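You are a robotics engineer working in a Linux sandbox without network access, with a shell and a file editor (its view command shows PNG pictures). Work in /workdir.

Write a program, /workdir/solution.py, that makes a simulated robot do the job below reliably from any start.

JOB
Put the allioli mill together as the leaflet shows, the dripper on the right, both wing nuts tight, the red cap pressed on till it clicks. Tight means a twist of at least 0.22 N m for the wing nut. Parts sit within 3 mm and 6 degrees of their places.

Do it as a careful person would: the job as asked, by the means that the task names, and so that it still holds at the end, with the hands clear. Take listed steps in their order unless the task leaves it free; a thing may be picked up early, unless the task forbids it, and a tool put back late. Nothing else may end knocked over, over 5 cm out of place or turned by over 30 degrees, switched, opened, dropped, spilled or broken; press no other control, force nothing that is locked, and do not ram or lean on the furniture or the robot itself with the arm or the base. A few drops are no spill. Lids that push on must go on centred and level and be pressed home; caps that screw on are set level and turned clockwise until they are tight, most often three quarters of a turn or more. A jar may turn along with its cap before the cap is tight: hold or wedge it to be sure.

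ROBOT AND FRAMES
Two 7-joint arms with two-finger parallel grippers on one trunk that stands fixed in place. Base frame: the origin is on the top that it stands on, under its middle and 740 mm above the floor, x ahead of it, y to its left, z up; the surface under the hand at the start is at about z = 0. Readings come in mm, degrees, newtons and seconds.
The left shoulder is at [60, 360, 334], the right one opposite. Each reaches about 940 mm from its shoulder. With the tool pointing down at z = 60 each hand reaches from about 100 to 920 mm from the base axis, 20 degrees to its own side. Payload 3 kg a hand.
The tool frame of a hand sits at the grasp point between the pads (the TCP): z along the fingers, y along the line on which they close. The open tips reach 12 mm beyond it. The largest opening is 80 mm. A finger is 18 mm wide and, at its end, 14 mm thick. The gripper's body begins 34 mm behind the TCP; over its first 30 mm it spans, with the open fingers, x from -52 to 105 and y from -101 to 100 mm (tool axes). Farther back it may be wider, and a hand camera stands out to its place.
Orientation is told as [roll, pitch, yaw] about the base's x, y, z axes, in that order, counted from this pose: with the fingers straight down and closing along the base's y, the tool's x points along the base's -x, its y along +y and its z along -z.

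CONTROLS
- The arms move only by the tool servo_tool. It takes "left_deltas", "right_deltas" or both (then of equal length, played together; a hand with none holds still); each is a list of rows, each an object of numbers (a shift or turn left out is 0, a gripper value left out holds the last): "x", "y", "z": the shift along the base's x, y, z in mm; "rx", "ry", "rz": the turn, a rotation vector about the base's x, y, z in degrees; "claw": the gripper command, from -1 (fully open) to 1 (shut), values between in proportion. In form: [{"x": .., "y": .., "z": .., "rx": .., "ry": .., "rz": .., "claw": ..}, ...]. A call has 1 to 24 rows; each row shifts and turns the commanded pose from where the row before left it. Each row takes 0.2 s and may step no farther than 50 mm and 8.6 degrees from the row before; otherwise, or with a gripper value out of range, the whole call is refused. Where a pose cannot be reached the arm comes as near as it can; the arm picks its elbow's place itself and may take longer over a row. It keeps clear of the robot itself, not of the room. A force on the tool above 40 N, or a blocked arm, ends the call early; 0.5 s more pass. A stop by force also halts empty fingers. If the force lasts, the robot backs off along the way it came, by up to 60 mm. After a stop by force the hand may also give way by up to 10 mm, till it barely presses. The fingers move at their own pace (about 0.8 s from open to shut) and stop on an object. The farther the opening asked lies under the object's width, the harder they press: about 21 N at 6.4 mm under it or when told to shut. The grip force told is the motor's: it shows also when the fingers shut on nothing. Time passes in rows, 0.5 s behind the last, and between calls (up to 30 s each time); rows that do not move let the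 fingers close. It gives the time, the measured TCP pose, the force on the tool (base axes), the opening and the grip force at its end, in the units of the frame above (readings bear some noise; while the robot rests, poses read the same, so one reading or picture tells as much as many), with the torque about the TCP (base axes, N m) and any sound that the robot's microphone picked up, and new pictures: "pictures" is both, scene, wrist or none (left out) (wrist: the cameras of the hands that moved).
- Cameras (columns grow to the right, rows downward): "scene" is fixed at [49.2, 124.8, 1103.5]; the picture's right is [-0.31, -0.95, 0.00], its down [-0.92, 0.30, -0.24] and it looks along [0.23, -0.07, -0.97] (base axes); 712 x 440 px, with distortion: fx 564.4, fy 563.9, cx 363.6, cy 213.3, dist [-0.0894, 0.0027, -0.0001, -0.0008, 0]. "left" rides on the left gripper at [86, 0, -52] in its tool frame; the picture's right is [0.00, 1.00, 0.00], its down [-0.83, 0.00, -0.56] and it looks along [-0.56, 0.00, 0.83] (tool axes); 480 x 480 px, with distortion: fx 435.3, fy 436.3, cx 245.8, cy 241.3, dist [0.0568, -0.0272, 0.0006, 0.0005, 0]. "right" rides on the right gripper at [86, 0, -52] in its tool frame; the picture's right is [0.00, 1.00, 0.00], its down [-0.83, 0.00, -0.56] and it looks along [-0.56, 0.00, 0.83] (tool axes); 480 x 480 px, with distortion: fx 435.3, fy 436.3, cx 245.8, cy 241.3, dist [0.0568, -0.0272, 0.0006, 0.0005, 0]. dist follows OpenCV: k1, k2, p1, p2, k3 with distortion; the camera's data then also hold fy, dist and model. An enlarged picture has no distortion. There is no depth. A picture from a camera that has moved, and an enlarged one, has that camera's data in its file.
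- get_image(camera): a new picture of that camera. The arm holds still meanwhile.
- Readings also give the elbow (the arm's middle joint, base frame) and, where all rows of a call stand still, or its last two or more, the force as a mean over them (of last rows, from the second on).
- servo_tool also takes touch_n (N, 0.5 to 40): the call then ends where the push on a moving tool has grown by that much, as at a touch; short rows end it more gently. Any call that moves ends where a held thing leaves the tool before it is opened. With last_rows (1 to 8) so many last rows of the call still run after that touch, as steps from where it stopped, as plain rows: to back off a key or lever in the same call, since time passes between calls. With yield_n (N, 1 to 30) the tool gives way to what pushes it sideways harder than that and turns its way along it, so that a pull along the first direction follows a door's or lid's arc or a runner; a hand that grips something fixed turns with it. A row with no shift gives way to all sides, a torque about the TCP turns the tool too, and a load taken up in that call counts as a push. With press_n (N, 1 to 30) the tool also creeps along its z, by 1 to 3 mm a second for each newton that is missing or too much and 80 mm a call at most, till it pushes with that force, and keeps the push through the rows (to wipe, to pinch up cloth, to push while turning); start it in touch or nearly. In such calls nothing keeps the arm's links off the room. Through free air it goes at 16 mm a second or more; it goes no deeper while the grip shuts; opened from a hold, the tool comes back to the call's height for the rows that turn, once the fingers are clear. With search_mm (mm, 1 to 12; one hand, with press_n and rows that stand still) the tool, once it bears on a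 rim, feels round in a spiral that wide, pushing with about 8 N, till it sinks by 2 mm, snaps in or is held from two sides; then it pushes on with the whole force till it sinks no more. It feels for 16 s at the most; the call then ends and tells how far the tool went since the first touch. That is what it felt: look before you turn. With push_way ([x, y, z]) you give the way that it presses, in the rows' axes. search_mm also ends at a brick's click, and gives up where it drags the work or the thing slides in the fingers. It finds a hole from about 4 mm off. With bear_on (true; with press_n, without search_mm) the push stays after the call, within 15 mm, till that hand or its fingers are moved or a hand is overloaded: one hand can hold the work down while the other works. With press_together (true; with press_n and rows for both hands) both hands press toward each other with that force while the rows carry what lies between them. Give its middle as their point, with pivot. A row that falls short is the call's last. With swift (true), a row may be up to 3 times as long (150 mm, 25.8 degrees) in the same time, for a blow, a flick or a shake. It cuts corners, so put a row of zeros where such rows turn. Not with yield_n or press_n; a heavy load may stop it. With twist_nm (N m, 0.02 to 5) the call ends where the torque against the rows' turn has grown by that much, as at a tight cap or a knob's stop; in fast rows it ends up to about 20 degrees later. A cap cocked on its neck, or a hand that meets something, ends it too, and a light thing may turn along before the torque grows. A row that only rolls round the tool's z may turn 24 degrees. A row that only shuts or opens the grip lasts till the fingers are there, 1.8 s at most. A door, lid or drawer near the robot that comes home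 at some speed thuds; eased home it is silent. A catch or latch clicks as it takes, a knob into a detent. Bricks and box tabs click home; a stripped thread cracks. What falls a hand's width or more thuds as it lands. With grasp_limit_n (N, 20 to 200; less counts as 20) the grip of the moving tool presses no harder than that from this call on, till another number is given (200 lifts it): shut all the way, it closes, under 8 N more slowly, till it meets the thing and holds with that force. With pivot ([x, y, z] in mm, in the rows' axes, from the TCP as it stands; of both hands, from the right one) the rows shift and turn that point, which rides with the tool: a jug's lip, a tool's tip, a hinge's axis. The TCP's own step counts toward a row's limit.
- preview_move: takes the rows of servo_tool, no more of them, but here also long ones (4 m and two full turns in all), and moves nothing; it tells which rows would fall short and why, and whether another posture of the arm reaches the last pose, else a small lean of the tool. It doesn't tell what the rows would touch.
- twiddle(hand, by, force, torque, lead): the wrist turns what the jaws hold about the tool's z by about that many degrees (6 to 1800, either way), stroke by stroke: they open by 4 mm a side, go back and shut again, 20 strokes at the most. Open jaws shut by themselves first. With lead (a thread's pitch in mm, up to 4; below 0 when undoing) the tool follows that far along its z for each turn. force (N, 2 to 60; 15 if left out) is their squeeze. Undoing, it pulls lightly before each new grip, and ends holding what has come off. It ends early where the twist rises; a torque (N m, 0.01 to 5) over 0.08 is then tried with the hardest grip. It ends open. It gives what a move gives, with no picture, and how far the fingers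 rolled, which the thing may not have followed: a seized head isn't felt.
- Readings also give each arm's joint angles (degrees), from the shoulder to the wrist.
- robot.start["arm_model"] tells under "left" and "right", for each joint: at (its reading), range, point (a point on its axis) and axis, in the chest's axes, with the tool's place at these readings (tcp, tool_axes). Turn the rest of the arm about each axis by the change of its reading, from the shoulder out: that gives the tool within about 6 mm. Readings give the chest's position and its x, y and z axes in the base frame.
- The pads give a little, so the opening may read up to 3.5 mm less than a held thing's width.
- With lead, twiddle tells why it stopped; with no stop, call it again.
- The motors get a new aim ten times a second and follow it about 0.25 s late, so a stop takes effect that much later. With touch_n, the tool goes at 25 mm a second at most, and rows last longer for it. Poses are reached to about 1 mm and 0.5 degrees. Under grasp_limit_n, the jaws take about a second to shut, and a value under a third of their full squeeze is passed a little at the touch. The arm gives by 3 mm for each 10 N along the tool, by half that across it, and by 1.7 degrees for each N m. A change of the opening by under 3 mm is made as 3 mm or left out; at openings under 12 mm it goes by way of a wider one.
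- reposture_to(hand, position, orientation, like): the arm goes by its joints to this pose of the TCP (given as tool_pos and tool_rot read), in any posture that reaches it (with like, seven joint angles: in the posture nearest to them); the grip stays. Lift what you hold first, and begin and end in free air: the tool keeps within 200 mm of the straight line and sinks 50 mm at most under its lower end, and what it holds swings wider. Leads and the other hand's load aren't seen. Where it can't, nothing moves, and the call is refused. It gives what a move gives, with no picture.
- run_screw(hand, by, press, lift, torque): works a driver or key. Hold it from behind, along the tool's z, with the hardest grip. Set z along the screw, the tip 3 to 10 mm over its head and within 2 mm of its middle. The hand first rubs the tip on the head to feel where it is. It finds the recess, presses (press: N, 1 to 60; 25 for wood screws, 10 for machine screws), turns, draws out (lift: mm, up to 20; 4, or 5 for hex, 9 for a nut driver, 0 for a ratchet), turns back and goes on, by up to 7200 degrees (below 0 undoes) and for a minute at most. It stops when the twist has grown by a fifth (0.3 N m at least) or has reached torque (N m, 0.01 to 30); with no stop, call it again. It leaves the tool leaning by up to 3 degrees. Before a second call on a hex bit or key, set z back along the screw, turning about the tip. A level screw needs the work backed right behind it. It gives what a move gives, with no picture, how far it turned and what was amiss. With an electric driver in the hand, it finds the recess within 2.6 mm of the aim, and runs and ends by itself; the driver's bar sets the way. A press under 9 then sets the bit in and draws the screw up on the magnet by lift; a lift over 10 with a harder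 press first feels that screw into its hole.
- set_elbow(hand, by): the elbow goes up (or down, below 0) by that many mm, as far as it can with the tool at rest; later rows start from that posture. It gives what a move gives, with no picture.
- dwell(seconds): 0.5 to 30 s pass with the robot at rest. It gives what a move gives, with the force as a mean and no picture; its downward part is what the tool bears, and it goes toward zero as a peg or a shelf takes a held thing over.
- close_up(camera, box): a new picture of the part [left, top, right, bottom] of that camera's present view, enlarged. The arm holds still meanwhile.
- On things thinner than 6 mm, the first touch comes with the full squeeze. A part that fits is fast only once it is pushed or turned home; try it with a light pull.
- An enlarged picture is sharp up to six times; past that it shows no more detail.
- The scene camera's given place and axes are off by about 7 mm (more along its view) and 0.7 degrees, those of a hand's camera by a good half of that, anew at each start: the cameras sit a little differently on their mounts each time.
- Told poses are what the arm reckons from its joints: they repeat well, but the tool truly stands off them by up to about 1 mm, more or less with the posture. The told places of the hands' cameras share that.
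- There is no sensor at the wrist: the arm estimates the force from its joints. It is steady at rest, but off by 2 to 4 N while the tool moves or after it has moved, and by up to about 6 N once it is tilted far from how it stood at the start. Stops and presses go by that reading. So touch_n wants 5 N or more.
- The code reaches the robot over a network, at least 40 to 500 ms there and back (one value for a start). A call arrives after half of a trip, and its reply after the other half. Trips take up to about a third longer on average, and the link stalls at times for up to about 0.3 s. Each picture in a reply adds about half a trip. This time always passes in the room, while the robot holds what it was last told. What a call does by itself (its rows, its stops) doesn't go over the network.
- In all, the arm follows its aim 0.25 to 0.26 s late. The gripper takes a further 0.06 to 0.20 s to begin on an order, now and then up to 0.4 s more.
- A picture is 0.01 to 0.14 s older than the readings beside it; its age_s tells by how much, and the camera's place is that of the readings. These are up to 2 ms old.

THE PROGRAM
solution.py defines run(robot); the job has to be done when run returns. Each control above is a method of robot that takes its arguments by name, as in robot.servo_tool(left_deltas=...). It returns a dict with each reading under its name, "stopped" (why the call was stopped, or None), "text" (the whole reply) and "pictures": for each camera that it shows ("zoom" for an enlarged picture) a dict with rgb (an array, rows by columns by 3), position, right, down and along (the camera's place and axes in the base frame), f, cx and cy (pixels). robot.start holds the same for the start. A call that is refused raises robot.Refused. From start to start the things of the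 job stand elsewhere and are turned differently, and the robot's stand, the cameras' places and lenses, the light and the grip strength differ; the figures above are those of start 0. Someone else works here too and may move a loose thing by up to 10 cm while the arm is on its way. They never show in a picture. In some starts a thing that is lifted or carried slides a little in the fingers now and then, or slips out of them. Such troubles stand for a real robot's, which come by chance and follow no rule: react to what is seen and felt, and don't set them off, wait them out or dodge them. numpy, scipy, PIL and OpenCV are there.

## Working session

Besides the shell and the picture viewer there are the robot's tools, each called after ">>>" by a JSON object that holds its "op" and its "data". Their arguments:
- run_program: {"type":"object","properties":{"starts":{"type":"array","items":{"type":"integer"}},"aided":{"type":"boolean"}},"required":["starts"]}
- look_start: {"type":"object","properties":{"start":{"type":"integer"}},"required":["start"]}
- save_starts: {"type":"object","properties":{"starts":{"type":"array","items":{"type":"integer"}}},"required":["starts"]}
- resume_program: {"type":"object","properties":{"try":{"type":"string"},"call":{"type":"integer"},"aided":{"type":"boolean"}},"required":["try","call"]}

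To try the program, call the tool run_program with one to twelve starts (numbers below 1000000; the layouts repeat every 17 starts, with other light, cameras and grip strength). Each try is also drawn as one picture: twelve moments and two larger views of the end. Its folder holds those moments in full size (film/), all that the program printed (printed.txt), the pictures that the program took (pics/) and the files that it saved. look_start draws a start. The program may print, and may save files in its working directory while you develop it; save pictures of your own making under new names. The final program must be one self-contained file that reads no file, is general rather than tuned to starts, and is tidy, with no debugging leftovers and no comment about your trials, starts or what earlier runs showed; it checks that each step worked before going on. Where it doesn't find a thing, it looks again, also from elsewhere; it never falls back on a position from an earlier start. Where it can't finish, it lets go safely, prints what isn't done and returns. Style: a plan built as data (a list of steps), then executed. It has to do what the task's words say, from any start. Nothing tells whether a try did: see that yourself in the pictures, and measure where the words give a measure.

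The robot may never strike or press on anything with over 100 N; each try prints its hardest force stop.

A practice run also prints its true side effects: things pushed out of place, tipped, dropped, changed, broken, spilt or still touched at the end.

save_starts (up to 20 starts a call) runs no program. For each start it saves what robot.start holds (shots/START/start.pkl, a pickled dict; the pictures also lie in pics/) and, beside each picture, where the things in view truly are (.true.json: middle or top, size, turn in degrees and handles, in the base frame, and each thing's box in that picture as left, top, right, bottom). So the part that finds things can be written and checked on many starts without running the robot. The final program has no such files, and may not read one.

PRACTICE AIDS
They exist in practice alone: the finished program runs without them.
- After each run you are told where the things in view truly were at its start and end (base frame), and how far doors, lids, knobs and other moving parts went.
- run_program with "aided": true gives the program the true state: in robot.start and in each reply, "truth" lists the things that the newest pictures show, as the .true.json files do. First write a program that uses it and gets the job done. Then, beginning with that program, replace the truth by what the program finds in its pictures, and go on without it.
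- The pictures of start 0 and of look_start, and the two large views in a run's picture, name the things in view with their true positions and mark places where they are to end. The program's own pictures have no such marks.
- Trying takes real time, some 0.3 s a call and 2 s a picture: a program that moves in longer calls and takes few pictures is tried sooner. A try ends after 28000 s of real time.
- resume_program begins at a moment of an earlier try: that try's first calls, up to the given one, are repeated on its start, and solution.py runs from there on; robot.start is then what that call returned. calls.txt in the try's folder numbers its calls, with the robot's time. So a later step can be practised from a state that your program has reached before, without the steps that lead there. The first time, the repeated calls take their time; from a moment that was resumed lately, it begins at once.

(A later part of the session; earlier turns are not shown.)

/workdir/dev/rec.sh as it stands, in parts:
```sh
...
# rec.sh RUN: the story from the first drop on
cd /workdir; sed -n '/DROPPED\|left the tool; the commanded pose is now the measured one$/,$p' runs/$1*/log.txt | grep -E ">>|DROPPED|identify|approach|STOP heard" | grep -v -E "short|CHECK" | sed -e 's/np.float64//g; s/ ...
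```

>>> {"op": "run_program", "data": {"starts": [250,251,252,253,254,255,256,257,258,259,260,261]}}

```text
start 250: the program ran to its end; ended at 1157 s after 569 calls; force stops 0; side effects: none; picture: runs/052_start250/film.png
truly, at the start (base frame, mm): small yellow mortar middle [302.0, 191.0, 31.0], turned -81.0 degrees; splash ring middle [265.0, 368.0, 13.0], turned -84.0 degrees; mill bridge middle [427.0, 306.0, 21.0], turned -97.0 degrees; amber oil dripper middle [422.0, -126.0, 47.0], turned -108.0 degrees; dripper lid middle [303.0, -293.0, 12.0], turned -111.0 degrees; beater middle [395.0, -207.0, 97.0], turned -108.0 degrees; green crank middle [420.0, -392.0, 20.0], turned -130.0 degrees; wing nut middle [249.0, -205.0, 11.0], turned -107.0 degrees; wing nut middle [291.0, -174.0, 11.0], turned -86.0 degrees; red hub cap middle [143.0, -192.0, 9.0], turned -56.0 degrees; allioli mill leaflet middle [607.0, 82.0, 133.0], turned -91.0 degrees; beater holder middle [407.0, -169.0, 49.0], turned -108.0 degrees; bridge rest middle [427.0, 306.0, 7.0], turned -97.0 degrees
truly, at the end (base frame, mm): small yellow mortar middle [300.0, -1.0, 49.0], turned -95.0 degrees; splash ring middle [301.0, -1.0, 86.0], turned -159.0 degrees; mill bridge middle [300.0, 0.0, 113.0], turned -90.0 degrees; amber oil dripper middle [301.0, -36.0, 129.0], turned -124.0 degrees; dripper lid middle [301.0, -37.0, 164.0], turned -52.0 degrees; beater middle [300.0, 0.0, 119.0], turned -89.0 degrees; green crank middle [300.0, 24.0, 200.0], turned -90.0 degrees; wing nut middle [300.0, 85.0, 131.0], turned -27.0 degrees; wing nut middle [300.0, -85.0, 131.0], turned 108.0 degrees; red hub cap middle [300.0, 0.0, 200.0], turned -118.0 degrees
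red cap: the right hand was stopped: stopped in row 16 (right hand): the held thing left the tool; the commanded pose is now the m
The mill is put together.

start 251: the program ran to its end; ended at 828 s after 458 calls; force stops 0; side effects: none; picture: runs/052_start251/film.png
truly, at the start (base frame, mm): small yellow mortar middle [325.0, 192.0, 31.0], turned -84.0 degrees; splash ring middle [268.0, 387.0, 13.0], turned -85.0 degrees; mill bridge middle [484.0, 281.0, 21.0], turned -86.0 degrees; amber oil dripper middle [419.0, -185.0, 47.0], turned -93.0 degrees; dripper lid middle [285.0, -211.0, 12.0], turned -74.0 degrees; beater middle [415.0, -270.0, 97.0], turned -93.0 degrees; green crank middle [197.0, -285.0, 20.0], turned -111.0 degrees; wing nut middle [149.0, -50.0, 11.0], turned -125.0 degrees; wing nut middle [432.0, -108.0, 11.0], turned -51.0 degrees; red hub cap middle [364.0, -357.0, 9.0], turned -99.0 degrees; allioli mill leaflet middle [573.0, -47.0, 133.0], turned -90.0 degrees; bridge rest middle [484.0, 281.0, 7.0], turned -86.0 degrees; beater holder middle [417.0, -230.0, 49.0], turned -93.0 degrees
truly, at the end (base frame, mm): small yellow mortar middle [300.0, 0.0, 49.0], turned -100.0 degrees; splash ring middle [300.0, -1.0, 86.0], turned -159.0 degrees; mill bridge middle [300.0, 1.0, 113.0], turned -90.0 degrees; amber oil dripper middle [301.0, -35.0, 129.0], turned -47.0 degrees; dripper lid middle [301.0, -34.0, 164.0], turned -59.0 degrees; beater middle [301.0, 1.0, 119.0], turned -90.0 degrees; green crank middle [301.0, 25.0, 200.0], turned -91.0 degrees; wing nut middle [300.0, 85.0, 131.0], turned 49.0 degrees; wing nut middle [300.0, -85.0, 131.0], turned 159.0 degrees; red hub cap middle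 [301.0, 1.0, 200.0], turned -25.0 degrees
The mill is put together.

start 252: the program ran to its end; ended at 819 s after 457 calls; force stops 0; side effects: none; picture: runs/052_start252/film.png
truly, at the start (base frame, mm): small yellow mortar middle [239.0, 215.0, 31.0], turned -60.0 degrees; splash ring middle [270.0, 377.0, 13.0], turned -113.0 degrees; mill bridge middle [429.0, 276.0, 21.0], turned -98.0 degrees; amber oil dripper middle [499.0, -230.0, 47.0], turned -91.0 degrees; dripper lid middle [325.0, -261.0, 12.0], turned -121.0 degrees; beater middle [498.0, -315.0, 97.0], turned -91.0 degrees; green crank middle [267.0, -397.0, 20.0], turned -118.0 degrees; wing nut middle [228.0, -162.0, 11.0], turned -107.0 degrees; wing nut middle [427.0, -159.0, 11.0], turned -48.0 degrees; red hub cap middle [382.0, -216.0, 9.0], turned -102.0 degrees; allioli mill leaflet middle [588.0, 60.0, 133.0], turned -89.0 degrees; beater holder middle [499.0, -275.0, 49.0], turned -91.0 degrees; bridge rest middle [429.0, 276.0, 7.0], turned -98.0 degrees
truly, at the end (base frame, mm): small yellow mortar middle [300.0, 0.0, 49.0], turned -60.0 degrees; splash ring middle [300.0, 0.0, 86.0], turned 174.0 degrees; mill bridge middle [300.0, 0.0, 113.0], turned -90.0 degrees; amber oil dripper middle [301.0, -36.0, 129.0], turned -61.0 degrees; dripper lid middle [301.0, -36.0, 164.0], turned -76.0 degrees; beater middle [300.0, -1.0, 119.0], turned -89.0 degrees; green crank middle [300.0, 24.0, 200.0], turned -90.0 degrees; wing nut middle [300.0, -85.0, 131.0], turned -5.0 degrees; wing nut middle [300.0, 85.0, 131.0], turned -65.0 degrees; red hub cap middle [300.0, -1.0, 200.0], turned -57.0 degrees
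left wing nut: the wing nut is not where it was
The mill is put together.

start 253: the program ran to its end; ended at 753 s after 466 calls; force stops 0; side effects: none; picture: runs/052_start253/film.png
truly, at the start (base frame, mm): small yellow mortar middle [310.0, 228.0, 31.0], turned -79.0 degrees; splash ring middle [329.0, 385.0, 13.0], turned -78.0 degrees; mill bridge middle [532.0, 235.0, 21.0], turned -101.0 degrees; amber oil dripper middle [418.0, -242.0, 47.0], turned -98.0 degrees; dripper lid middle [255.0, -192.0, 12.0], turned -56.0 degrees; beater middle [406.0, -326.0, 97.0], turned -98.0 degrees; green crank middle [221.0, -398.0, 20.0], turned -89.0 degrees; wing nut middle [132.0, -134.0, 11.0], turned -119.0 degrees; wing nut middle [418.0, -65.0, 11.0], turned -100.0 degrees; red hub cap middle [336.0, -242.0, 9.0], turned -79.0 degrees; allioli mill leaflet middle [605.0, -108.0, 133.0], turned -95.0 degrees; beater holder middle [412.0, -286.0, 49.0], turned -98.0 degrees; bridge rest middle [532.0, 235.0, 7.0], turned -101.0 degrees
truly, at the end (base frame, mm): small yellow mortar middle [301.0, 0.0, 49.0], turned -108.0 degrees; splash ring middle [301.0, 0.0, 86.0], turned -137.0 degrees; mill bridge middle [300.0, 0.0, 113.0], turned -90.0 degrees; amber oil dripper middle [300.0, -35.0, 129.0], turned -69.0 degrees; dripper lid middle [301.0, -35.0, 164.0], turned -101.0 degrees; beater middle [300.0, 0.0, 119.0], turned -90.0 degrees; green crank middle [300.0, 25.0, 200.0], turned -90.0 degrees; wing nut middle [300.0, -85.0, 131.0], turned -13.0 degrees; wing nut middle [300.0, 85.0, 131.0], turned 54.0 degrees; red hub cap middle [300.0, 0.0, 200.0], turned -110.0 degrees
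The mill is put together.

start 254: the program ran to its end; ended at 1053 s after 553 calls; force stops 0; side effects: none; picture: runs/052_start254/film.png
truly, at the start (base frame, mm): small yellow mortar middle [203.0, 169.0, 31.0], turned -79.0 degrees; splash ring middle [292.0, 330.0, 13.0], turned -74.0 degrees; mill bridge middle [441.0, 206.0, 21.0], turned -96.0 degrees; amber oil dripper middle [462.0, -164.0, 47.0], turned -113.0 degrees; dripper lid middle [335.0, -295.0, 12.0], turned -58.0 degrees; beater middle [429.0, -243.0, 97.0], turned -113.0 degrees; green crank middle [414.0, -384.0, 20.0], turned -91.0 degrees; wing nut middle [236.0, -179.0, 11.0], turned -67.0 degrees; wing nut middle [338.0, -175.0, 11.0], turned -60.0 degrees; red hub cap middle [285.0, -202.0, 9.0], turned -68.0 degrees; allioli mill leaflet middle [626.0, 51.0, 133.0], turned -89.0 degrees; bridge rest middle [441.0, 206.0, 7.0], turned -96.0 degrees; beater holder middle [444.0, -206.0, 49.0], turned -113.0 degrees
truly, at the end (base frame, mm): small yellow mortar middle [300.0, -1.0, 49.0], turned -157.0 degrees; splash ring middle [301.0, -1.0, 86.0], turned -118.0 degrees; mill bridge middle [301.0, -1.0, 113.0], turned -90.0 degrees; amber oil dripper middle [301.0, -36.0, 129.0], turned -115.0 degrees; dripper lid middle [301.0, -36.0, 164.0], turned 47.0 degrees; beater middle [301.0, -1.0, 119.0], turned -90.0 degrees; green crank middle [301.0, 23.0, 200.0], turned -90.0 degrees; wing nut middle [300.0, -85.0, 131.0], turned -60.0 degrees; wing nut middle [300.0, 85.0, 131.0], turned -65.0 degrees; red hub cap middle [301.0, -1.0, 200.0], turned -23.0 degrees
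right wing nut: the left hand was stopped: stopped in row 5 (left hand): the held thing left the tool; the commanded pose is now t
right wing nut: the left hand was stopped: stopped in row 10 (left hand): the held thing left the tool; the commanded pose is now 
The mill is put together.

start 255: the program ran to its end; ended at 1292 s after 592 calls; force stops 0; side effects: none; picture: runs/052_start255/film.png
truly, at the start (base frame, mm): small yellow mortar middle [292.0, 303.0, 31.0], turned -114.0 degrees; splash ring middle [233.0, 465.0, 13.0], turned -101.0 degrees; mill bridge middle [431.0, 369.0, 21.0], turned -94.0 degrees; amber oil dripper middle [392.0, -64.0, 47.0], turned -89.0 degrees; dripper lid middle [287.0, -132.0, 12.0], turned -102.0 degrees; beater middle [393.0, -149.0, 97.0], turned -89.0 degrees; green crank middle [190.0, -218.0, 20.0], turned -143.0 degrees; wing nut middle [262.0, -73.0, 11.0], turned -87.0 degrees; wing nut middle [201.0, -9.0, 11.0], turned -55.0 degrees; red hub cap middle [277.0, -184.0, 9.0], turned -87.0 degrees; allioli mill leaflet middle [588.0, 101.0, 133.0], turned -92.0 degrees; beater holder middle [393.0, -109.0, 49.0], turned -89.0 degrees; bridge rest middle [431.0, 369.0, 7.0], turned -94.0 degrees
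truly, at the end (base frame, mm): small yellow mortar middle [300.0, 100.0, 49.0], turned -145.0 degrees; splash ring middle [300.0, 100.0, 86.0], turned 167.0 degrees; mill bridge middle [300.0, 99.0, 113.0], turned -90.0 degrees; amber oil dripper middle [300.0, 64.0, 129.0], turned -89.0 degrees; dripper lid middle [300.0, 65.0, 164.0], turned -42.0 degrees; beater middle [300.0, 100.0, 119.0], turned -91.0 degrees; green crank middle [301.0, 124.0, 200.0], turned -91.0 degrees; wing nut middle [300.0, 15.0, 131.0], turned -37.0 degrees; wing nut middle [300.0, 185.0, 131.0], turned -128.0 degrees; red hub cap middle [300.0, 100.0, 200.0], turned -58.0 degrees
left wing nut: the right hand was stopped: stopped in row 7 (right hand): the held thing left the tool; the commanded pose is now 
right wing nut: the right hand was stopped: stopped in row 9 (right hand): the held thing left the tool; the commanded pose is now
crank: the right hand was stopped: stopped in row 5 (right hand): the held thing left the tool; the commanded pose is now the meas
The mill is put together.

start 256: the program ran to its end; ended at 860 s after 524 calls; force stops 0; side effects: none; picture: runs/052_start256/film.png
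truly, at the start (base frame, mm): small yellow mortar middle [189.0, 196.0, 31.0], turned -85.0 degrees; splash ring middle [424.0, 368.0, 13.0], turned -77.0 degrees; mill bridge middle [375.0, 191.0, 21.0], turned -56.0 degrees; amber oil dripper middle [452.0, -174.0, 47.0], turned -118.0 degrees; dripper lid middle [320.0, -280.0, 12.0], turned -88.0 degrees; beater middle [413.0, -249.0, 97.0], turned -118.0 degrees; green crank middle [335.0, -400.0, 20.0], turned -98.0 degrees; wing nut middle [236.0, -196.0, 11.0], turned -94.0 degrees; red hub cap middle [225.0, -324.0, 9.0], turned -76.0 degrees; allioli mill leaflet middle [625.0, 46.0, 133.0], turned -90.0 degrees; bridge rest middle [375.0, 191.0, 7.0], turned -56.0 degrees; beater holder middle [431.0, -214.0, 49.0], turned -118.0 degrees
truly, at the end (base frame, mm): small yellow mortar middle [300.0, 0.0, 49.0], turned -85.0 degrees; splash ring middle [300.0, -1.0, 86.0], turned -123.0 degrees; mill bridge middle [300.0, 0.0, 113.0], turned -90.0 degrees; amber oil dripper middle [300.0, -36.0, 129.0], turned -103.0 degrees; dripper lid middle [301.0, -36.0, 164.0], turned 1.0 degrees; beater middle [301.0, -1.0, 119.0], turned -89.0 degrees; green crank middle [300.0, 23.0, 200.0], turned -89.0 degrees; wing nut middle [300.0, 85.0, 131.0], turned -54.0 degrees; wing nut middle [300.0, -85.0, 131.0], turned 132.0 degrees; red hub cap middle [301.0, -1.0, 200.0], turned 147.0 degrees
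red cap: the right hand was stopped: stopped in row 8 (right hand): the held thing left the tool; the commanded pose is now the me
The mill is put together.

start 257: the program ran to its end; ended at 766 s after 431 calls; force stops 1, the hardest at 40 N; side effects: none; picture: runs/052_start257/film.png
truly, at the start (base frame, mm): small yellow mortar middle [203.0, 206.0, 31.0], turned -86.0 degrees; splash ring middle [277.0, 366.0, 13.0], turned -86.0 degrees; mill bridge middle [423.0, 317.0, 21.0], turned -93.0 degrees; amber oil dripper middle [417.0, -235.0, 47.0], turned -87.0 degrees; dripper lid middle [306.0, -265.0, 12.0], turned -96.0 degrees; beater middle [422.0, -320.0, 97.0], turned -87.0 degrees; green crank middle [242.0, -388.0, 20.0], turned -106.0 degrees; wing nut middle [252.0, -227.0, 11.0], turned -80.0 degrees; wing nut middle [202.0, -157.0, 11.0], turned -77.0 degrees; red hub cap middle [188.0, -327.0, 9.0], turned -84.0 degrees; allioli mill leaflet middle [590.0, 20.0, 133.0], turned -88.0 degrees; beater holder middle [419.0, -280.0, 49.0], turned -87.0 degrees; bridge rest middle [423.0, 317.0, 7.0], turned -93.0 degrees
truly, at the end (base frame, mm): small yellow mortar middle [299.0, 0.0, 49.0], turned -87.0 degrees; splash ring middle [300.0, 0.0, 86.0], turned -148.0 degrees; mill bridge middle [299.0, 0.0, 113.0], turned -90.0 degrees; amber oil dripper middle [300.0, -35.0, 129.0], turned -56.0 degrees; dripper lid middle [300.0, -35.0, 164.0], turned -21.0 degrees; beater middle [299.0, 0.0, 119.0], turned -90.0 degrees; green crank middle [542.0, -370.0, 20.0], turned -165.0 degrees; wing nut middle [300.0, -85.0, 131.0], turned 139.0 degrees; wing nut middle [300.0, 85.0, 131.0], turned -10.0 degrees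; red hub cap middle [188.0, -327.0, 9.0], turned -84.0 degrees; beater holder middle [419.0, -280.0, 49.0], turned -87.0 degrees; allioli mill leaflet middle [590.0, 20.0, 133.0], turned -88.0 degrees
crank: the right hand was stopped: stopped in row 2 (right hand): the force on the tool passed its limit at 40 N (the readings are
crank: the right hand was stopped: stopped in row 2 (right hand): the arm was blocked (hand on something outside); the commanded p
crank: the right hand was stopped: stopped in row 2 (right hand): the arm was blocked (hand on something outside); the commanded p
crank: the right hand was stopped: stopped in row 2 (right hand): the arm was blocked (hand on something outside); the commanded p
crank: the right hand was stopped: stopped in row 2 (right hand): the arm was blocked (hand on something outside); the commanded p
crank: the right hand was stopped: stopped in row 2 (right hand): the arm was blocked (hand on something outside); the commanded p
crank: the right hand was stopped: stopped in row 2 (right hand): the arm was blocked (hand on something outside); the commanded p
crank: the right hand was stopped: stopped in row 2 (right hand): the arm was blocked (hand on something outside); the commanded p
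crank: the right hand was stopped: stopped in row 2 (right hand): the arm was blocked (hand on something outside); the commanded p
crank: the right hand was stopped: stopped in row 2 (right hand): the arm was blocked; the commanded pose is now the measured one
gave up at the step "crank"
the right hand was stopped: stopped in row 2 (right hand): the arm was blocked (hand on something outside); the commanded pose is 
the right hand was stopped: stopped in row 4 (right hand): the arm was blocked (hand on something outside); the commanded pose is 
Not done: crank, red cap, crank to the left

start 258: the program ran to its end; ended at 797 s after 467 calls; force stops 0; side effects: none; picture: runs/052_start258/film.png
truly, at the start (base frame, mm): small yellow mortar middle [226.0, 226.0, 31.0], turned -80.0 degrees; splash ring middle [223.0, 378.0, 13.0], turned -79.0 degrees; mill bridge middle [438.0, 266.0, 21.0], turned -87.0 degrees; amber oil dripper middle [474.0, -254.0, 47.0], turned -100.0 degrees; dripper lid middle [308.0, -289.0, 12.0], turned -97.0 degrees; beater middle [459.0, -337.0, 97.0], turned -100.0 degrees; green crank middle [359.0, -401.0, 20.0], turned -93.0 degrees; wing nut middle [210.0, -148.0, 11.0], turned -139.0 degrees; wing nut middle [451.0, -100.0, 11.0], turned -48.0 degrees; red hub cap middle [292.0, -187.0, 9.0], turned -71.0 degrees; beater holder middle [466.0, -298.0, 49.0], turned -100.0 degrees; allioli mill leaflet middle [602.0, 84.0, 133.0], turned -89.0 degrees; bridge rest middle [438.0, 266.0, 7.0], turned -87.0 degrees
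truly, at the end (base frame, mm): small yellow mortar middle [299.0, 0.0, 49.0], turned -96.0 degrees; splash ring middle [300.0, 0.0, 86.0], turned -169.0 degrees; mill bridge middle [301.0, 1.0, 113.0], turned -90.0 degrees; amber oil dripper middle [302.0, -36.0, 129.0], turned -72.0 degrees; dripper lid middle [302.0, -36.0, 164.0], turned -52.0 degrees; beater middle [301.0, 1.0, 119.0], turned -91.0 degrees; green crank middle [302.0, 25.0, 200.0], turned -92.0 degrees; wing nut middle [300.0, -85.0, 131.0], turned 177.0 degrees; wing nut middle [300.0, 85.0, 131.0], turned -133.0 degrees; red hub cap middle [301.0, 1.0, 200.0], turned -63.0 degrees
The mill is put together.

start 259: the program ran to its end; ended at 1504 s after 734 calls; force stops 0; side effects: none; picture: runs/052_start259/film.png
truly, at the start (base frame, mm): small yellow mortar middle [269.0, 182.0, 31.0], turned -86.0 degrees; splash ring middle [331.0, 390.0, 13.0], turned -57.0 degrees; mill bridge middle [468.0, 299.0, 21.0], turned -87.0 degrees; amber oil dripper middle [430.0, -215.0, 47.0], turned -88.0 degrees; dripper lid middle [326.0, -267.0, 12.0], turned -105.0 degrees; beater middle [433.0, -300.0, 97.0], turned -88.0 degrees; green crank middle [328.0, -372.0, 20.0], turned -143.0 degrees; wing nut middle [146.0, -89.0, 11.0], turned -108.0 degrees; wing nut middle [242.0, -211.0, 11.0], turned -37.0 degrees; red hub cap middle [176.0, -325.0, 9.0], turned -98.0 degrees; allioli mill leaflet middle [610.0, -56.0, 133.0], turned -92.0 degrees; beater holder middle [431.0, -260.0, 49.0], turned -88.0 degrees; bridge rest middle [468.0, 299.0, 7.0], turned -87.0 degrees
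truly, at the end (base frame, mm): small yellow mortar middle [300.0, 0.0, 49.0], turned -86.0 degrees; splash ring middle [300.0, 0.0, 86.0], turned -119.0 degrees; mill bridge middle [300.0, 0.0, 113.0], turned -90.0 degrees; amber oil dripper middle [301.0, -36.0, 129.0], turned -58.0 degrees; dripper lid middle [301.0, -36.0, 164.0], turned -133.0 degrees; beater middle [300.0, -1.0, 119.0], turned -85.0 degrees; green crank middle [492.0, -406.0, 20.0], turned 160.0 degrees; wing nut middle [300.0, -85.0, 131.0], turned -29.0 degrees; wing nut middle [300.0, 85.0, 131.0], turned -90.0 degrees; red hub cap middle [176.0, -325.0, 9.0], turned -98.0 degrees
crank: the right hand was stopped: stopped in row 5 (right hand): the held thing left the tool; the commanded pose is now the meas
crank: the crank does not go into its place
crank: the crank does not go into its place
crank: the crank does not go into its place
crank: the crank does not go into its place
crank: the crank does not go into its place
crank: the crank does not go into its place
crank: the crank does not go into its place
crank: the crank does not go into its place
crank: the crank does not go into its place
gave up at the step "crank"
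Not done: crank, red cap, crank to the left

start 260: the program ran to its end; ended at 851 s after 437 calls; force stops 0; side effects: none; picture: runs/052_start260/film.png
truly, at the start (base frame, mm): small yellow mortar middle [222.0, 189.0, 31.0], turned -60.0 degrees; splash ring middle [251.0, 387.0, 13.0], turned -127.0 degrees; mill bridge middle [457.0, 294.0, 21.0], turned -98.0 degrees; amber oil dripper middle [454.0, -99.0, 47.0], turned -85.0 degrees; dripper lid middle [301.0, -288.0, 12.0], turned -81.0 degrees; beater middle [462.0, -183.0, 97.0], turned -85.0 degrees; green crank middle [370.0, -369.0, 20.0], turned -107.0 degrees; wing nut middle [191.0, -103.0, 11.0], turned -137.0 degrees; wing nut middle [363.0, -208.0, 11.0], turned -50.0 degrees; red hub cap middle [292.0, -233.0, 9.0], turned -64.0 degrees; allioli mill leaflet middle [619.0, 2.0, 133.0], turned -91.0 degrees; bridge rest middle [457.0, 294.0, 7.0], turned -98.0 degrees; beater holder middle [458.0, -144.0, 49.0], turned -85.0 degrees
truly, at the end (base frame, mm): small yellow mortar middle [300.0, 0.0, 49.0], turned -46.0 degrees; splash ring middle [300.0, -1.0, 86.0], turned 174.0 degrees; mill bridge middle [300.0, 1.0, 113.0], turned -90.0 degrees; amber oil dripper middle [300.0, -35.0, 129.0], turned -85.0 degrees; dripper lid middle [300.0, -35.0, 164.0], turned -6.0 degrees; beater middle [300.0, 1.0, 119.0], turned -91.0 degrees; green crank middle [301.0, 25.0, 200.0], turned -91.0 degrees; wing nut middle [300.0, -85.0, 131.0], turned 140.0 degrees; wing nut middle [300.0, 85.0, 131.0], turned -8.0 degrees; red hub cap middle [300.0, 1.0, 200.0], turned -95.0 degrees
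The mill is put together.

start 261: the program ran to its end; ended at 1039 s after 522 calls; force stops 0; side effects: none; picture: runs/052_start261/film.png
truly, at the start (base frame, mm): small yellow mortar middle [298.0, 211.0, 31.0], turned -81.0 degrees; splash ring middle [326.0, 369.0, 13.0], turned -85.0 degrees; mill bridge middle [464.0, 301.0, 21.0], turned -81.0 degrees; amber oil dripper middle [421.0, -166.0, 47.0], turned -98.0 degrees; dripper lid middle [328.0, -272.0, 12.0], turned -105.0 degrees; beater middle [409.0, -250.0, 97.0], turned -98.0 degrees; green crank middle [323.0, -365.0, 20.0], turned -96.0 degrees; wing nut middle [188.0, -139.0, 11.0], turned -131.0 degrees; wing nut middle [298.0, -178.0, 11.0], turned -91.0 degrees; red hub cap middle [139.0, -268.0, 9.0], turned -93.0 degrees; allioli mill leaflet middle [593.0, -42.0, 133.0], turned -86.0 degrees; bridge rest middle [464.0, 301.0, 7.0], turned -81.0 degrees; beater holder middle [415.0, -210.0, 49.0], turned -98.0 degrees
truly, at the end (base frame, mm): small yellow mortar middle [300.0, 0.0, 49.0], turned -99.0 degrees; splash ring middle [301.0, 0.0, 86.0], turned -146.0 degrees; mill bridge middle [300.0, 1.0, 113.0], turned -90.0 degrees; amber oil dripper middle [301.0, -34.0, 129.0], turned -99.0 degrees; dripper lid middle [301.0, -34.0, 164.0], turned 14.0 degrees; beater middle [300.0, 1.0, 119.0], turned -89.0 degrees; green crank middle [300.0, 26.0, 200.0], turned -89.0 degrees; wing nut middle [300.0, 85.0, 131.0], turned -32.0 degrees; wing nut middle [300.0, -85.0, 131.0], turned -52.0 degrees; red hub cap middle [300.0, 1.0, 200.0], turned -78.0 degrees
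The mill is put together.
```

```bash
cd /workdir; sed -n '/>> crank$/,$p' runs/052_start257/log.txt | grep -v "  fit f" | sed -e 's/np.float64//g; s/, /,/g; s/  */ /g' | cut -c1-330 | head -48
```

```text
[390 719] >> crank
[392 723] servo r 16 [378.8,-298.8,410.8] [-0.2,34.0,0.0] F [-0.2,-0.1,-2.0] Mz -0.06 op 28.4 [4,-19,4,126,5,108,7] 
[393 725] servo r 1 [378.8,-298.5,410.7] [-0.3,34.0,-0.2] F [-0.4,-0.4,-1.5] Mz -0.09 op 79.9 
[396 727] servo r 1 [378.8,-298.5,410.7] [-0.3,34.0,-0.2] F [-0.4,-0.5,-1.5] Mz -0.1 op 34.6 
[397 729] servo r 11 [282.9,-343.6,74.4] [0.0,42.2,29.9] F [1.3,-0.3,-0.8] Mz -0.11 op 34.6 [6,6,5,160,-15,56,-5] 
[397 729] approach ('crank','right',None,'pinch',1,30,19,[-49.0,0.0],'yaw',30,'lean',42,'open',35,'room 20.1 strain 0.00') 3.3s
[399 731] servo r 5 {'touch_n': 8.0} [270.8,-350.3,60.0] [0.0,42.2,29.8] F [1.0,0.2,-0.1] Mz -0.04 op 34.6 
[400 734] servo r 8 {'touch_n': 8.0} [247.9,-363.5,30.6] [-0.3,41.8,30.1] F [1.2,-0.4,-0.7] Mz -0.24 op 34.6 
[402 735] servo r 1 [247.9,-363.4,30.8] [-0.3,41.8,30.1] F [1.2,-0.6,-0.4] Mz -0.25 op 18.2 
[403 736] servo r 3 [247.7,-363.7,43.3] [-0.3,41.8,30.1] F [1.3,-0.2,-2.8] Mz -0.32 op 18.2 
[405 742] servo r 21 [566.1,-363.0,45.0] [-0.3,41.9,-30.2] F [0.5,-0.3,-0.8] Mz -0.01 op 18.2 [-4,41,-3,102,18,76,13] 
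[406 744] servo r 8 {'touch_n': 6.0} [565.6,-363.0,31.1] [-0.3,41.9,-30.2] F [0.3,-1.2,1.9] Mz -0.29 op 18.2 
[407 745] servo r 1 [565.9,-362.8,30.1] [-0.3,41.9,-29.7] F [1.4,-0.8,-2.0] Mz -0.28 op 35.0 
[408 746] servo r 2 [574.8,-368.0,42.0] [-0.3,41.9,-29.7] F [0.7,0.4,-2.4] Mz -0.23 op 35.0 
[409 747] servo r 2 [582.2,-372.5,50.6] [-0.3,42.0,-29.7] F [1.5,1.3,-1.1] Mz 0.0 op 35.0 STOP the right wrist leant on something,up to 54 N | hardest press of base,trunk or arm so far: 43 N | stops so far: 1,the hardest at 40 N | stopped in row 2 (right hand): the force on the tool passed its limit at 40 N (the readings are fro
[409 747] >> crank: the right hand was stopped: stopped in row 2 (right hand): the force on the tool passed its limit at 40 N (the readings are from after the stop); the commanded pose is now the measured one
[409 747] RECOVER; last text: ['stopped in row 2 (right hand): the force on the tool passed its limit at 40 N (the readings are from after the stop); the commanded pose is now the measured one']
[410 748] servo r 1 [582.2,-372.4,50.8] [-0.3,42.0,-29.7] F [0.6,1.1,-1.6] Mz -0.03 op 35.0 the right wrist leant on something,up to 5 N | hardest press of base,trunk or arm so far: 43 N | stops so far: 1,the hardest at 40 N
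[411 749] servo r 4 [581.2,-372.4,51.2] [-0.5,42.2,-29.7] F [0.6,1.3,-1.6] Mz -0.05 op 35.0 STOP the right wrist leant on something,up to 34 N | hardest press of base,trunk or arm so far: 43 N | stops so far: 2,the hardest at 40 N | stopped in row 2 (right hand): the arm was blocked (hand on something outside); the commanded pos
[411 749] >> crank: the right hand was stopped: stopped in row 2 (right hand): the arm was blocked (hand on something outside); the commanded pose is now the measured one
[411 749] RECOVER; last text: ['stopped in row 2 (right hand): the arm was blocked (hand on something outside); the commanded pose is now the measured one']
[412 750] servo r 1 [581.2,-372.4,51.3] [-0.5,42.2,-29.7] F [0.6,1.2,-1.6] Mz -0.05 op 35.0 the right wrist leant on something,up to 7 N | hardest press of base,trunk or arm so far: 43 N | stops so far: 2,the hardest at 40 N
[413 751] servo r 5 [580.3,-372.6,52.3] [-0.6,42.5,-29.8] F [0.7,0.6,-1.6] Mz -0.07 op 35.0 STOP the right wrist leant on something,up to 36 N | hardest press of base,trunk or arm so far: 43 N | stops so far: 3,the hardest at 40 N | stopped in row 2 (right hand): the arm was blocked (hand on something outside); the commanded pos
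[413 751] >> crank: the right hand was stopped: stopped in row 2 (right hand): the arm was blocked (hand on something outside); the commanded pose is now the measured one
[413 751] RECOVER; last text: ['stopped in row 2 (right hand): the arm was blocked (hand on something outside); the commanded pose is now the measured one']
[414 752] servo r 1 [580.3,-372.6,52.3] [-0.6,42.5,-29.8] F [0.6,0.5,-1.6] Mz -0.07 op 35.0 hardest press of base,trunk or arm so far: 43 N | stops so far: 3,the hardest at 40 N
[415 752] servo r 5 [579.4,-372.7,52.6] [-0.8,42.7,-29.8] F [0.1,0.7,-1.4] Mz -0.11 op 35.0 STOP the right wrist leant on something,up to 55 N | hardest press of base,trunk or arm so far: 51 N | stops so far: 4,the hardest at 40 N | stopped in row 2 (right hand): the arm was blocked (hand on something outside); the commanded pos
[415 752] >> crank: the right hand was stopped: stopped in row 2 (right hand): the arm was blocked (hand on something outside); the commanded pose is now the measured one
[415 752] RECOVER; last text: ['stopped in row 2 (right hand): the arm was blocked (hand on something outside); the commanded pose is now the measured one']
[416 753] servo r 1 [579.4,-372.7,52.7] [-0.8,42.7,-29.8] F [0.1,0.6,-1.3] Mz -0.12 op 35.0 the right wrist leant on something,up to 4 N | hardest press of base,trunk or arm so far: 51 N | stops so far: 4,the hardest at 40 N
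[417 754] servo r 5 [578.9,-372.9,52.9] [-0.9,42.8,-29.9] F [0.5,0.7,-1.3] Mz -0.1 op 35.0 STOP the right wrist leant on something,up to 37 N | hardest press of base,trunk or arm so far: 51 N | stops so far: 5,the hardest at 40 N | stopped in row 2 (right hand): the arm was blocked (hand on something outside); the commanded pose
[417 754] >> crank: the right hand was stopped: stopped in row 2 (right hand): the arm was blocked (hand on something outside); the commanded pose is now the measured one
[417 754] RECOVER; last text: ['stopped in row 2 (right hand): the arm was blocked (hand on something outside); the commanded pose is now the measured one']
[418 755] servo r 1 [578.9,-372.8,53.0] [-0.9,42.8,-29.9] F [0.5,0.8,-1.3] Mz -0.11 op 35.0 the right wrist leant on something,up to 5 N | hardest press of base,trunk or arm so far: 51 N | stops so far: 5,the hardest at 40 N
[419 756] servo r 4 [578.3,-372.9,53.0] [-1.0,43.0,-29.9] F [0.5,1.0,-1.2] Mz -0.08 op 35.0 STOP the right wrist leant on something,up to 35 N | hardest press of base,trunk or arm so far: 51 N | stops so far: 6,the hardest at 40 N | stopped in row 2 (right hand): the arm was blocked (hand on something outside); the commanded pos
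[419 756] >> crank: the right hand was stopped: stopped in row 2 (right hand): the arm was blocked (hand on something outside); the commanded pose is now the measured one
[419 756] RECOVER; last text: ['stopped in row 2 (right hand): the arm was blocked (hand on something outside); the commanded pose is now the measured one']
[420 757] servo r 1 [578.3,-372.9,53.1] [-1.0,43.0,-29.9] F [0.5,1.0,-1.2] Mz -0.08 op 35.0 the right wrist leant on something,up to 5 N | hardest press of base,trunk or arm so far: 51 N | stops so far: 6,the hardest at 40 N
[421 758] servo r 4 [577.7,-373.3,53.4] [-1.1,43.2,-30.0] F [0.5,0.6,-1.1] Mz -0.13 op 35.0 STOP the right wrist leant on something,up to 35 N | hardest press of base,trunk or arm so far: 51 N | stops so far: 7,the hardest at 40 N | stopped in row 2 (right hand): the arm was blocked (hand on something outside); the commanded pos
[421 758] >> crank: the right hand was stopped: stopped in row 2 (right hand): the arm was blocked (hand on something outside); the commanded pose is now the measured one
[421 758] RECOVER; last text: ['stopped in row 2 (right hand): the arm was blocked (hand on something outside); the commanded pose is now the measured one']
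[422 758] servo r 1 [577.6,-373.2,53.4] [-1.1,43.2,-30.0] F [0.4,0.6,-1.1] Mz -0.13 op 35.0 the right wrist leant on something,up to 5 N | hardest press of base,trunk or arm so far: 51 N | stops so far: 7,the hardest at 40 N
[423 759] servo r 4 [577.0,-373.1,54.0] [-1.2,43.4,-30.0] F [0.5,0.3,-1.3] Mz -0.24 op 35.0 STOP the right wrist leant on something,up to 38 N | hardest press of base,trunk or arm so far: 51 N | stops so far: 8,the hardest at 40 N | stopped in row 2 (right hand): the arm was blocked (hand on something outside); the commanded pos
[423 759] >> crank: the right hand was stopped: stopped in row 2 (right hand): the arm was blocked (hand on something outside); the commanded pose is now the measured one
[423 759] RECOVER; last text: ['stopped in row 2 (right hand): the arm was blocked (hand on something outside); the commanded pose is now the measured one']
[424 760] servo r 1 [577.0,-373.1,54.0] [-1.2,43.4,-30.0] F [0.4,0.4,-1.4] Mz -0.23 op 35.0 hardest press of base,trunk or arm so far: 51 N | stops so far: 8,the hardest at 40 N
[425 761] servo r 4 [576.3,-373.1,54.5] [-1.4,43.6,-30.0] F [0.6,0.0,-1.8] Mz -0.21 op 35.0 STOP the right wrist leant on something,up to 27 N | hardest press of base,trunk or arm so far: 51 N | stops so far: 9,the hardest at 40 N | stopped in row 2 (right hand): the arm was blocked (hand on something outside); the commanded pos
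[425 761] >> crank: the right hand was stopped: stopped in row 2 (right hand): the arm was blocked (hand on something outside); the commanded pose is now the measured one
```

```bash
cd /workdir && sed -n '/>> crank$/,$p' runs/052_start259/log.txt | sed -n '/left the tool/,$p' | sed -e 's/np.float64//g; s/, /,/g; s/  */ /g' | cut -c1-200 | awk '!/servo/ || /touch|press/' | head -75
```

```text
[435 737] >> crank: the right hand was stopped: stopped in row 5 (right hand): the held thing left the tool; the commanded pose is now the measured one
[435 737] RECOVER; last text: ['stopped in row 5 (right hand): the held thing left the tool; the commanded pose is now the measured one']
[440 742] fit f164 CAP p [175.4,-326.6,0.0] yaw 0.0 tilt 0.0 d [-0.6,-0.4,0.0] [0.0,0.0,0.0] sup 0.72
[440 742] identify i165 crank (None,[448.6,-392.1,0.0],161,0,0.88) 41s true []
[441 742] identify i166 crank (None,[448.9,-391.5,0.0],160,0,0.88) 25s true []
[444 779] approach ('crank','right',None,'pinch',1,75,19,[-49.0,0.0],'yaw',75,'lean',0,'open',35,'room 22.0 strain 0.00') 8.2s
[445 779] fit f167 CRANK p [448.4,-390.0,0.0] yaw 160.1 tilt 0.0 d [1.0,-1.3,0.0] [0.0,0.0,-0.1] sup 0.89
[446 781] servo r 5 {'touch_n': 8.0} [494.0,-406.9,68.0] [0.0,-0.1,75.0] F [-0.6,0.2,0.1] Mz -0.12 op 35.4 
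[447 783] servo r 9 {'touch_n': 8.0} [494.2,-406.4,28.7] [0.0,-0.1,74.9] F [-0.1,0.8,-0.4] Mz -0.15 op 35.4 [-1,22,-3,147,7,11,-86] 
[448 783] fit f168 CRANK p [448.3,-390.1,0.0] yaw 160.4 tilt 0.0 d [0.1,0.2,0.0] [0.0,0.0,0.3] sup 0.79
[456 792] servo r 8 {'touch_n': 6.0} [525.9,-417.3,27.5] [-0.1,-0.1,74.9] F [-1.0,1.0,0.2] Mz -0.13 op 18.2 
[463 801] fit f169 CRANK p [479.2,-401.9,0.0] yaw 160.0 tilt 0.0 d [-0.5,1.1,0.0] [0.0,0.0,-0.4] sup 0.93
[463 801] fit f170 CAP p [175.6,-326.0,0.0] yaw 0.0 tilt 0.0 d [0.2,0.6,0.0] [0.0,0.0,0.0] sup 0.77
[466 805] approach ('crank','right',None,'pinch',0,180,22,[0.0,0.0],'yaw',-20,'lean',0,'open',38,'room 20.2 strain 0.00') 2.1s
[467 805] fit f171 CRANK p [479.4,-401.6,0.0] yaw 160.4 tilt 0.0 d [-0.1,-0.3,0.0] [0.0,0.0,0.4] sup 0.85
[468 807] servo r 4 {'touch_n': 8.0} [479.9,-401.4,54.4] [0.0,0.2,-19.7] F [-0.9,-0.2,0.2] Mz -0.06 op 38.0 
[469 809] servo r 9 {'touch_n': 8.0} [479.8,-401.6,12.9] [0.0,0.2,-19.8] F [-0.4,0.2,-0.4] Mz -0.14 op 38.0 [-1,24,-3,149,9,8,7] 
[470 809] fit f172 CRANK p [479.0,-400.8,0.0] yaw 160.2 tilt 0.0 d [0.7,-0.6,0.0] [0.0,0.0,-0.2] sup 0.85
[480 820] fit f173 CRANK p [298.3,0.2,212.6] yaw -89.9 tilt 8.7 d [2.3,0.9,-1.6] [0.0,8.8,0.2] sup 0.72
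[480 820] fit f174 CRANK p [298.3,5.1,209.7] yaw -89.9 tilt 7.8 d [7.1,0.9,-4.5] [0.2,7.9,0.2] sup 0.87
[480 820] fit f175 CRANK p [298.2,5.1,209.6] yaw -89.8 tilt 7.7 d [0.1,0.2,-0.1] [0.1,-0.1,0.0] sup 0.70
[480 820] fit f176 BEATER p [299.3,-0.2,36.6] yaw -89.4 tilt 0.0 d [-1.0,0.0,0.0] [0.0,0.0,0.5] sup 0.89
[480 820] fit f177 BEATER p [299.4,-0.1,36.6] yaw -67.8 tilt 0.0 d [-0.9,0.6,0.0] [0.0,0.0,-7.9] sup 0.68
[480 820] fit f178 BEATER p [299.4,-0.1,36.6] yaw -112.2 tilt 0.0 d [-1.0,-0.5,0.0] [0.0,0.0,7.7] sup 0.67
[484 825] servo r 14 {'touch_n': 6.0} [299.9,-5.3,215.1] [0.1,-9.1,90.7] F [-1.7,-0.5,1.1] Mz -0.14 op 21.6 [49,-12,6,154,13,32,-46] STOP stopped in row 4 (right hand): touch
[485 827] servo r 5 {'press_n': 10} [300.3,-4.9,215.1] [0.0,-9.4,90.7] F [-2.8,-2.1,9.2] Mz -0.14 op 21.6 
[486 829] servo r 2 {'press_n': 10,'search_mm': 3} [300.1,-4.2,205.2] [-0.1,-9.5,90.7] F [-1.1,-0.1,1.2] Mz -0.01 op 21.6 STOP the right tool went since the first touch: [-0.3,0.3,-10.0] | stopped in 
[489 831] fit f179 CRANK p [299.1,0.6,213.8] yaw -89.2 tilt 1.6 d [0.3,0.2,-0.6] [0.3,1.9,0.1] sup 0.67
[489 831] fit f180 CRANK p [299.0,4.0,212.8] yaw -89.1 tilt 1.2 d [3.7,0.2,-1.6] [-0.0,-0.7,0.2] sup 0.80
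[489 831] fit f181 CRANK p [298.9,5.2,212.2] yaw -89.4 tilt 0.9 d [1.2,0.1,-0.6] [0.2,0.3,-0.2] sup 0.66
[489 831] fit f182 BEATER p [299.4,-0.7,36.6] yaw -89.7 tilt 0.0 d [0.5,0.0,0.0] [0.0,0.0,-0.2] sup 0.88
[489 831] fit f183 BEATER p [299.4,-0.7,36.6] yaw -64.2 tilt 0.0 d [0.5,-0.2,0.0] [0.0,0.0,-4.8] sup 0.64
[489 831] fit f184 BEATER p [299.4,-0.7,36.6] yaw -111.2 tilt 0.0 d [0.5,0.3,0.0] [0.0,0.0,8.3] sup 0.66
[491 834] servo r 14 {'touch_n': 6.0} [300.6,-6.3,214.9] [-0.1,-10.8,90.2] F [-0.4,-0.6,1.1] Mz -0.13 op 21.6 [50,-13,6,155,15,30,-48] STOP stopped in row 5 (right hand): touch
[492 836] servo r 5 {'press_n': 10} [300.6,-6.2,214.8] [-0.2,-11.1,90.2] F [-0.3,-1.8,9.3] Mz -0.09 op 21.6 
[493 853] servo r 2 {'press_n': 10,'search_mm': 3} [299.2,-6.9,215.1] [-0.3,-11.4,90.0] F [2.3,-0.7,9.9] Mz 0.05 op 21.6 the right tool went since the first touch: [-1.3,-1.0,0.3]
[496 854] fit f185 CRANK p [297.0,-2.0,210.1] yaw -90.1 tilt 0.5 d [1.0,-0.0,-0.6] [-0.2,-0.4,-0.2] sup 0.63
[496 854] fit f186 CRANK p [297.0,3.0,208.5] yaw -90.1 tilt 3.5 d [6.0,-0.1,-2.2] [-0.2,-3.4,-0.2] sup 0.80
[496 854] fit f187 CRANK p [297.0,2.6,208.6] yaw -90.1 tilt 3.3 d [-0.3,0.1,0.1] [-0.0,0.2,-0.0] sup 0.64
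[496 854] fit f188 BEATER p [299.2,-0.9,36.6] yaw -89.2 tilt 0.0 d [0.2,-0.1,0.0] [0.0,0.0,0.5] sup 0.86
[496 854] fit f189 BEATER p [299.2,-0.9,36.6] yaw -51.4 tilt 0.0 d [0.1,-0.2,0.0] [0.0,0.0,8.3] sup 0.64
[496 854] fit f190 BEATER p [299.2,-0.9,36.6] yaw -121.5 tilt 0.0 d [0.2,-0.0,0.0] [0.0,0.0,-1.8] sup 0.61
[498 858] servo r 14 {'touch_n': 6.0} [300.2,-6.9,215.0] [0.2,-10.7,90.8] F [-0.8,0.1,1.2] Mz -0.11 op 21.6 [49,-13,6,155,16,30,-48] STOP stopped in row 5 (right hand): touch
[499 860] servo r 5 {'press_n': 10} [300.4,-6.7,214.9] [0.0,-10.9,90.8] F [-1.1,-1.4,7.8] Mz -0.09 op 21.6 
[500 876] servo r 2 {'press_n': 10,'search_mm': 3} [301.3,-5.2,215.2] [0.0,-10.7,89.9] F [-1.7,-1.3,8.3] Mz -0.23 op 21.6 the right tool went since the first touch: [0.8,1.4,0.5]
[501 878] >> crank: the crank does not go into its place
[501 878] RECOVER; last text: []
[503 880] servo r 4 {'touch_n': 15.0} [301.8,-5.4,240.0] [0.1,-10.5,90.9] F [-1.9,0.0,-0.9] Mz -0.31 op 21.6 
[507 881] fit f191 CRANK p [298.7,-0.8,214.2] yaw -89.1 tilt 0.2 d [0.4,-0.1,-0.4] [-0.1,-0.3,0.1] sup 0.65
[507 881] fit f192 CRANK p [298.5,3.4,212.9] yaw -89.2 tilt 2.8 d [4.5,0.0,-1.7] [-0.1,-2.9,0.0] sup 0.75
[507 881] fit f193 CRANK p [298.5,3.0,212.9] yaw -89.3 tilt 2.7 d [-0.4,0.0,0.1] [0.1,0.1,-0.1] sup 0.65
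[507 881] fit f194 BEATER p [299.2,-0.6,36.6] yaw -88.6 tilt 0.0 d [-0.3,0.0,0.0] [0.0,0.0,0.6] sup 0.85
[507 881] fit f195 BEATER p [299.2,-0.6,36.6] yaw -57.9 tilt 0.0 d [-0.3,0.2,0.0] [0.0,0.0,1.3] sup 0.60
[507 881] fit f196 BEATER p [299.2,-0.6,36.6] yaw -109.4 tilt 0.0 d [-0.3,-0.2,0.0] [0.0,0.0,9.8] sup 0.64
[509 885] servo r 14 {'touch_n': 6.0} [300.3,-7.1,215.1] [0.0,-10.5,91.4] F [-0.8,-0.2,1.5] Mz -0.28 op 21.6 [48,-13,7,155,16,30,-49] STOP stopped in row 4 (right hand): touch
[510 886] servo r 5 {'press_n': 10} [300.7,-6.6,215.1] [0.0,-10.8,91.4] F [-2.2,-1.7,10.1] Mz -0.29 op 21.6 
[511 903] servo r 2 {'press_n': 10,'search_mm': 3} [301.7,-4.9,215.6] [0.3,-10.5,89.9] F [-1.4,-2.0,8.3] Mz -0.42 op 21.6 the right tool went since the first touch: [1.0,2.0,0.6]
[514 904] fit f197 CRANK p [300.5,2.0,210.9] yaw -89.2 tilt 0.4 d [0.2,0.0,0.1] [-0.4,-0.3,-0.0] sup 0.68
[514 904] fit f198 CRANK p [300.4,6.0,209.5] yaw -89.4 tilt 2.6 d [4.3,0.1,-1.3] [-0.1,-2.5,-0.2] sup 0.77
[514 904] fit f199 CRANK p [300.3,5.9,209.6] yaw -89.4 tilt 2.6 d [-0.1,0.1,0.0] [0.2,-0.1,-0.0] sup 0.66
[514 904] fit f200 BEATER p [299.2,-0.4,36.6] yaw -89.3 tilt 0.0 d [-0.2,-0.0,0.0] [0.0,0.0,-0.7] sup 0.84
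[514 904] fit f201 BEATER p [299.2,-0.4,36.6] yaw -61.9 tilt 0.0 d [-0.2,0.1,0.0] [0.0,0.0,-3.2] sup 0.60
[514 904] fit f202 BEATER p [299.2,-0.4,36.6] yaw -114.7 tilt 0.0 d [-0.2,-0.1,0.0] [0.0,0.0,3.9] sup 0.59
[516 908] servo r 14 {'touch_n': 6.0} [300.4,-7.1,214.8] [0.4,-10.4,90.7] F [-0.4,0.6,2.1] Mz -0.19 op 21.6 [48,-13,8,155,16,31,-48] STOP stopped in row 6 (right hand): touch
[517 910] servo r 5 {'press_n': 10} [300.4,-6.9,214.8] [0.3,-10.2,90.6] F [-0.3,-0.6,9.9] Mz -0.16 op 21.6 
[518 927] servo r 2 {'press_n': 10,'search_mm': 3} [301.6,-4.6,215.4] [0.6,-10.1,90.0] F [-1.4,-1.9,8.7] Mz -0.26 op 21.6 the right tool went since the first touch: [1.0,2.2,0.6]
[521 928] fit f203 CRANK p [300.1,4.0,211.1] yaw -89.3 tilt 1.8 d [2.0,0.1,-0.4] [0.3,-1.8,-0.0] sup 0.68
[521 928] fit f204 CRANK p [300.1,5.8,210.5] yaw -89.4 tilt 2.3 d [3.8,0.1,-1.1] [0.2,-2.3,-0.1] sup 0.76
[521 928] fit f205 CRANK p [300.0,5.8,210.4] yaw -89.5 tilt 2.4 d [0.1,0.1,-0.0] [0.2,-0.1,-0.0] sup 0.68
[521 928] fit f206 BEATER p [298.5,-1.3,36.6] yaw -89.8 tilt 0.0 d [0.9,-0.7,0.0] [0.0,0.0,-0.5] sup 0.85
[521 928] fit f207 BEATER p [298.5,-1.3,36.6] yaw -65.7 tilt 0.0 d [0.3,-1.1,0.0] [0.0,0.0,-6.4] sup 0.58
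[521 928] fit f208 BEATER p [298.5,-1.3,36.6] yaw -112.9 tilt 0.0 d [1.1,-0.2,0.0] [0.0,0.0,6.4] sup 0.61
[525 933] servo r 14 {'touch_n': 6.0} [299.4,-10.0,215.2] [0.4,-8.1,90.1] F [-1.6,-0.5,1.3] Mz -0.32 op 21.6 [46,-13,9,154,13,33,-46] STOP stopped in row 5 (right hand): touch
[526 935] servo r 5 {'press_n': 10} [300.1,-9.3,215.2] [0.2,-8.6,90.1] F [-3.3,-2.6,9.9] Mz -0.33 op 21.6 
[527 952] servo r 2 {'press_n': 10,'search_mm': 3} [301.0,-6.9,215.6] [0.0,-8.8,88.8] F [-2.9,-2.6,7.8] Mz -0.18 op 21.6 the right tool went since the first touch: [0.9,2.4,0.3]
```

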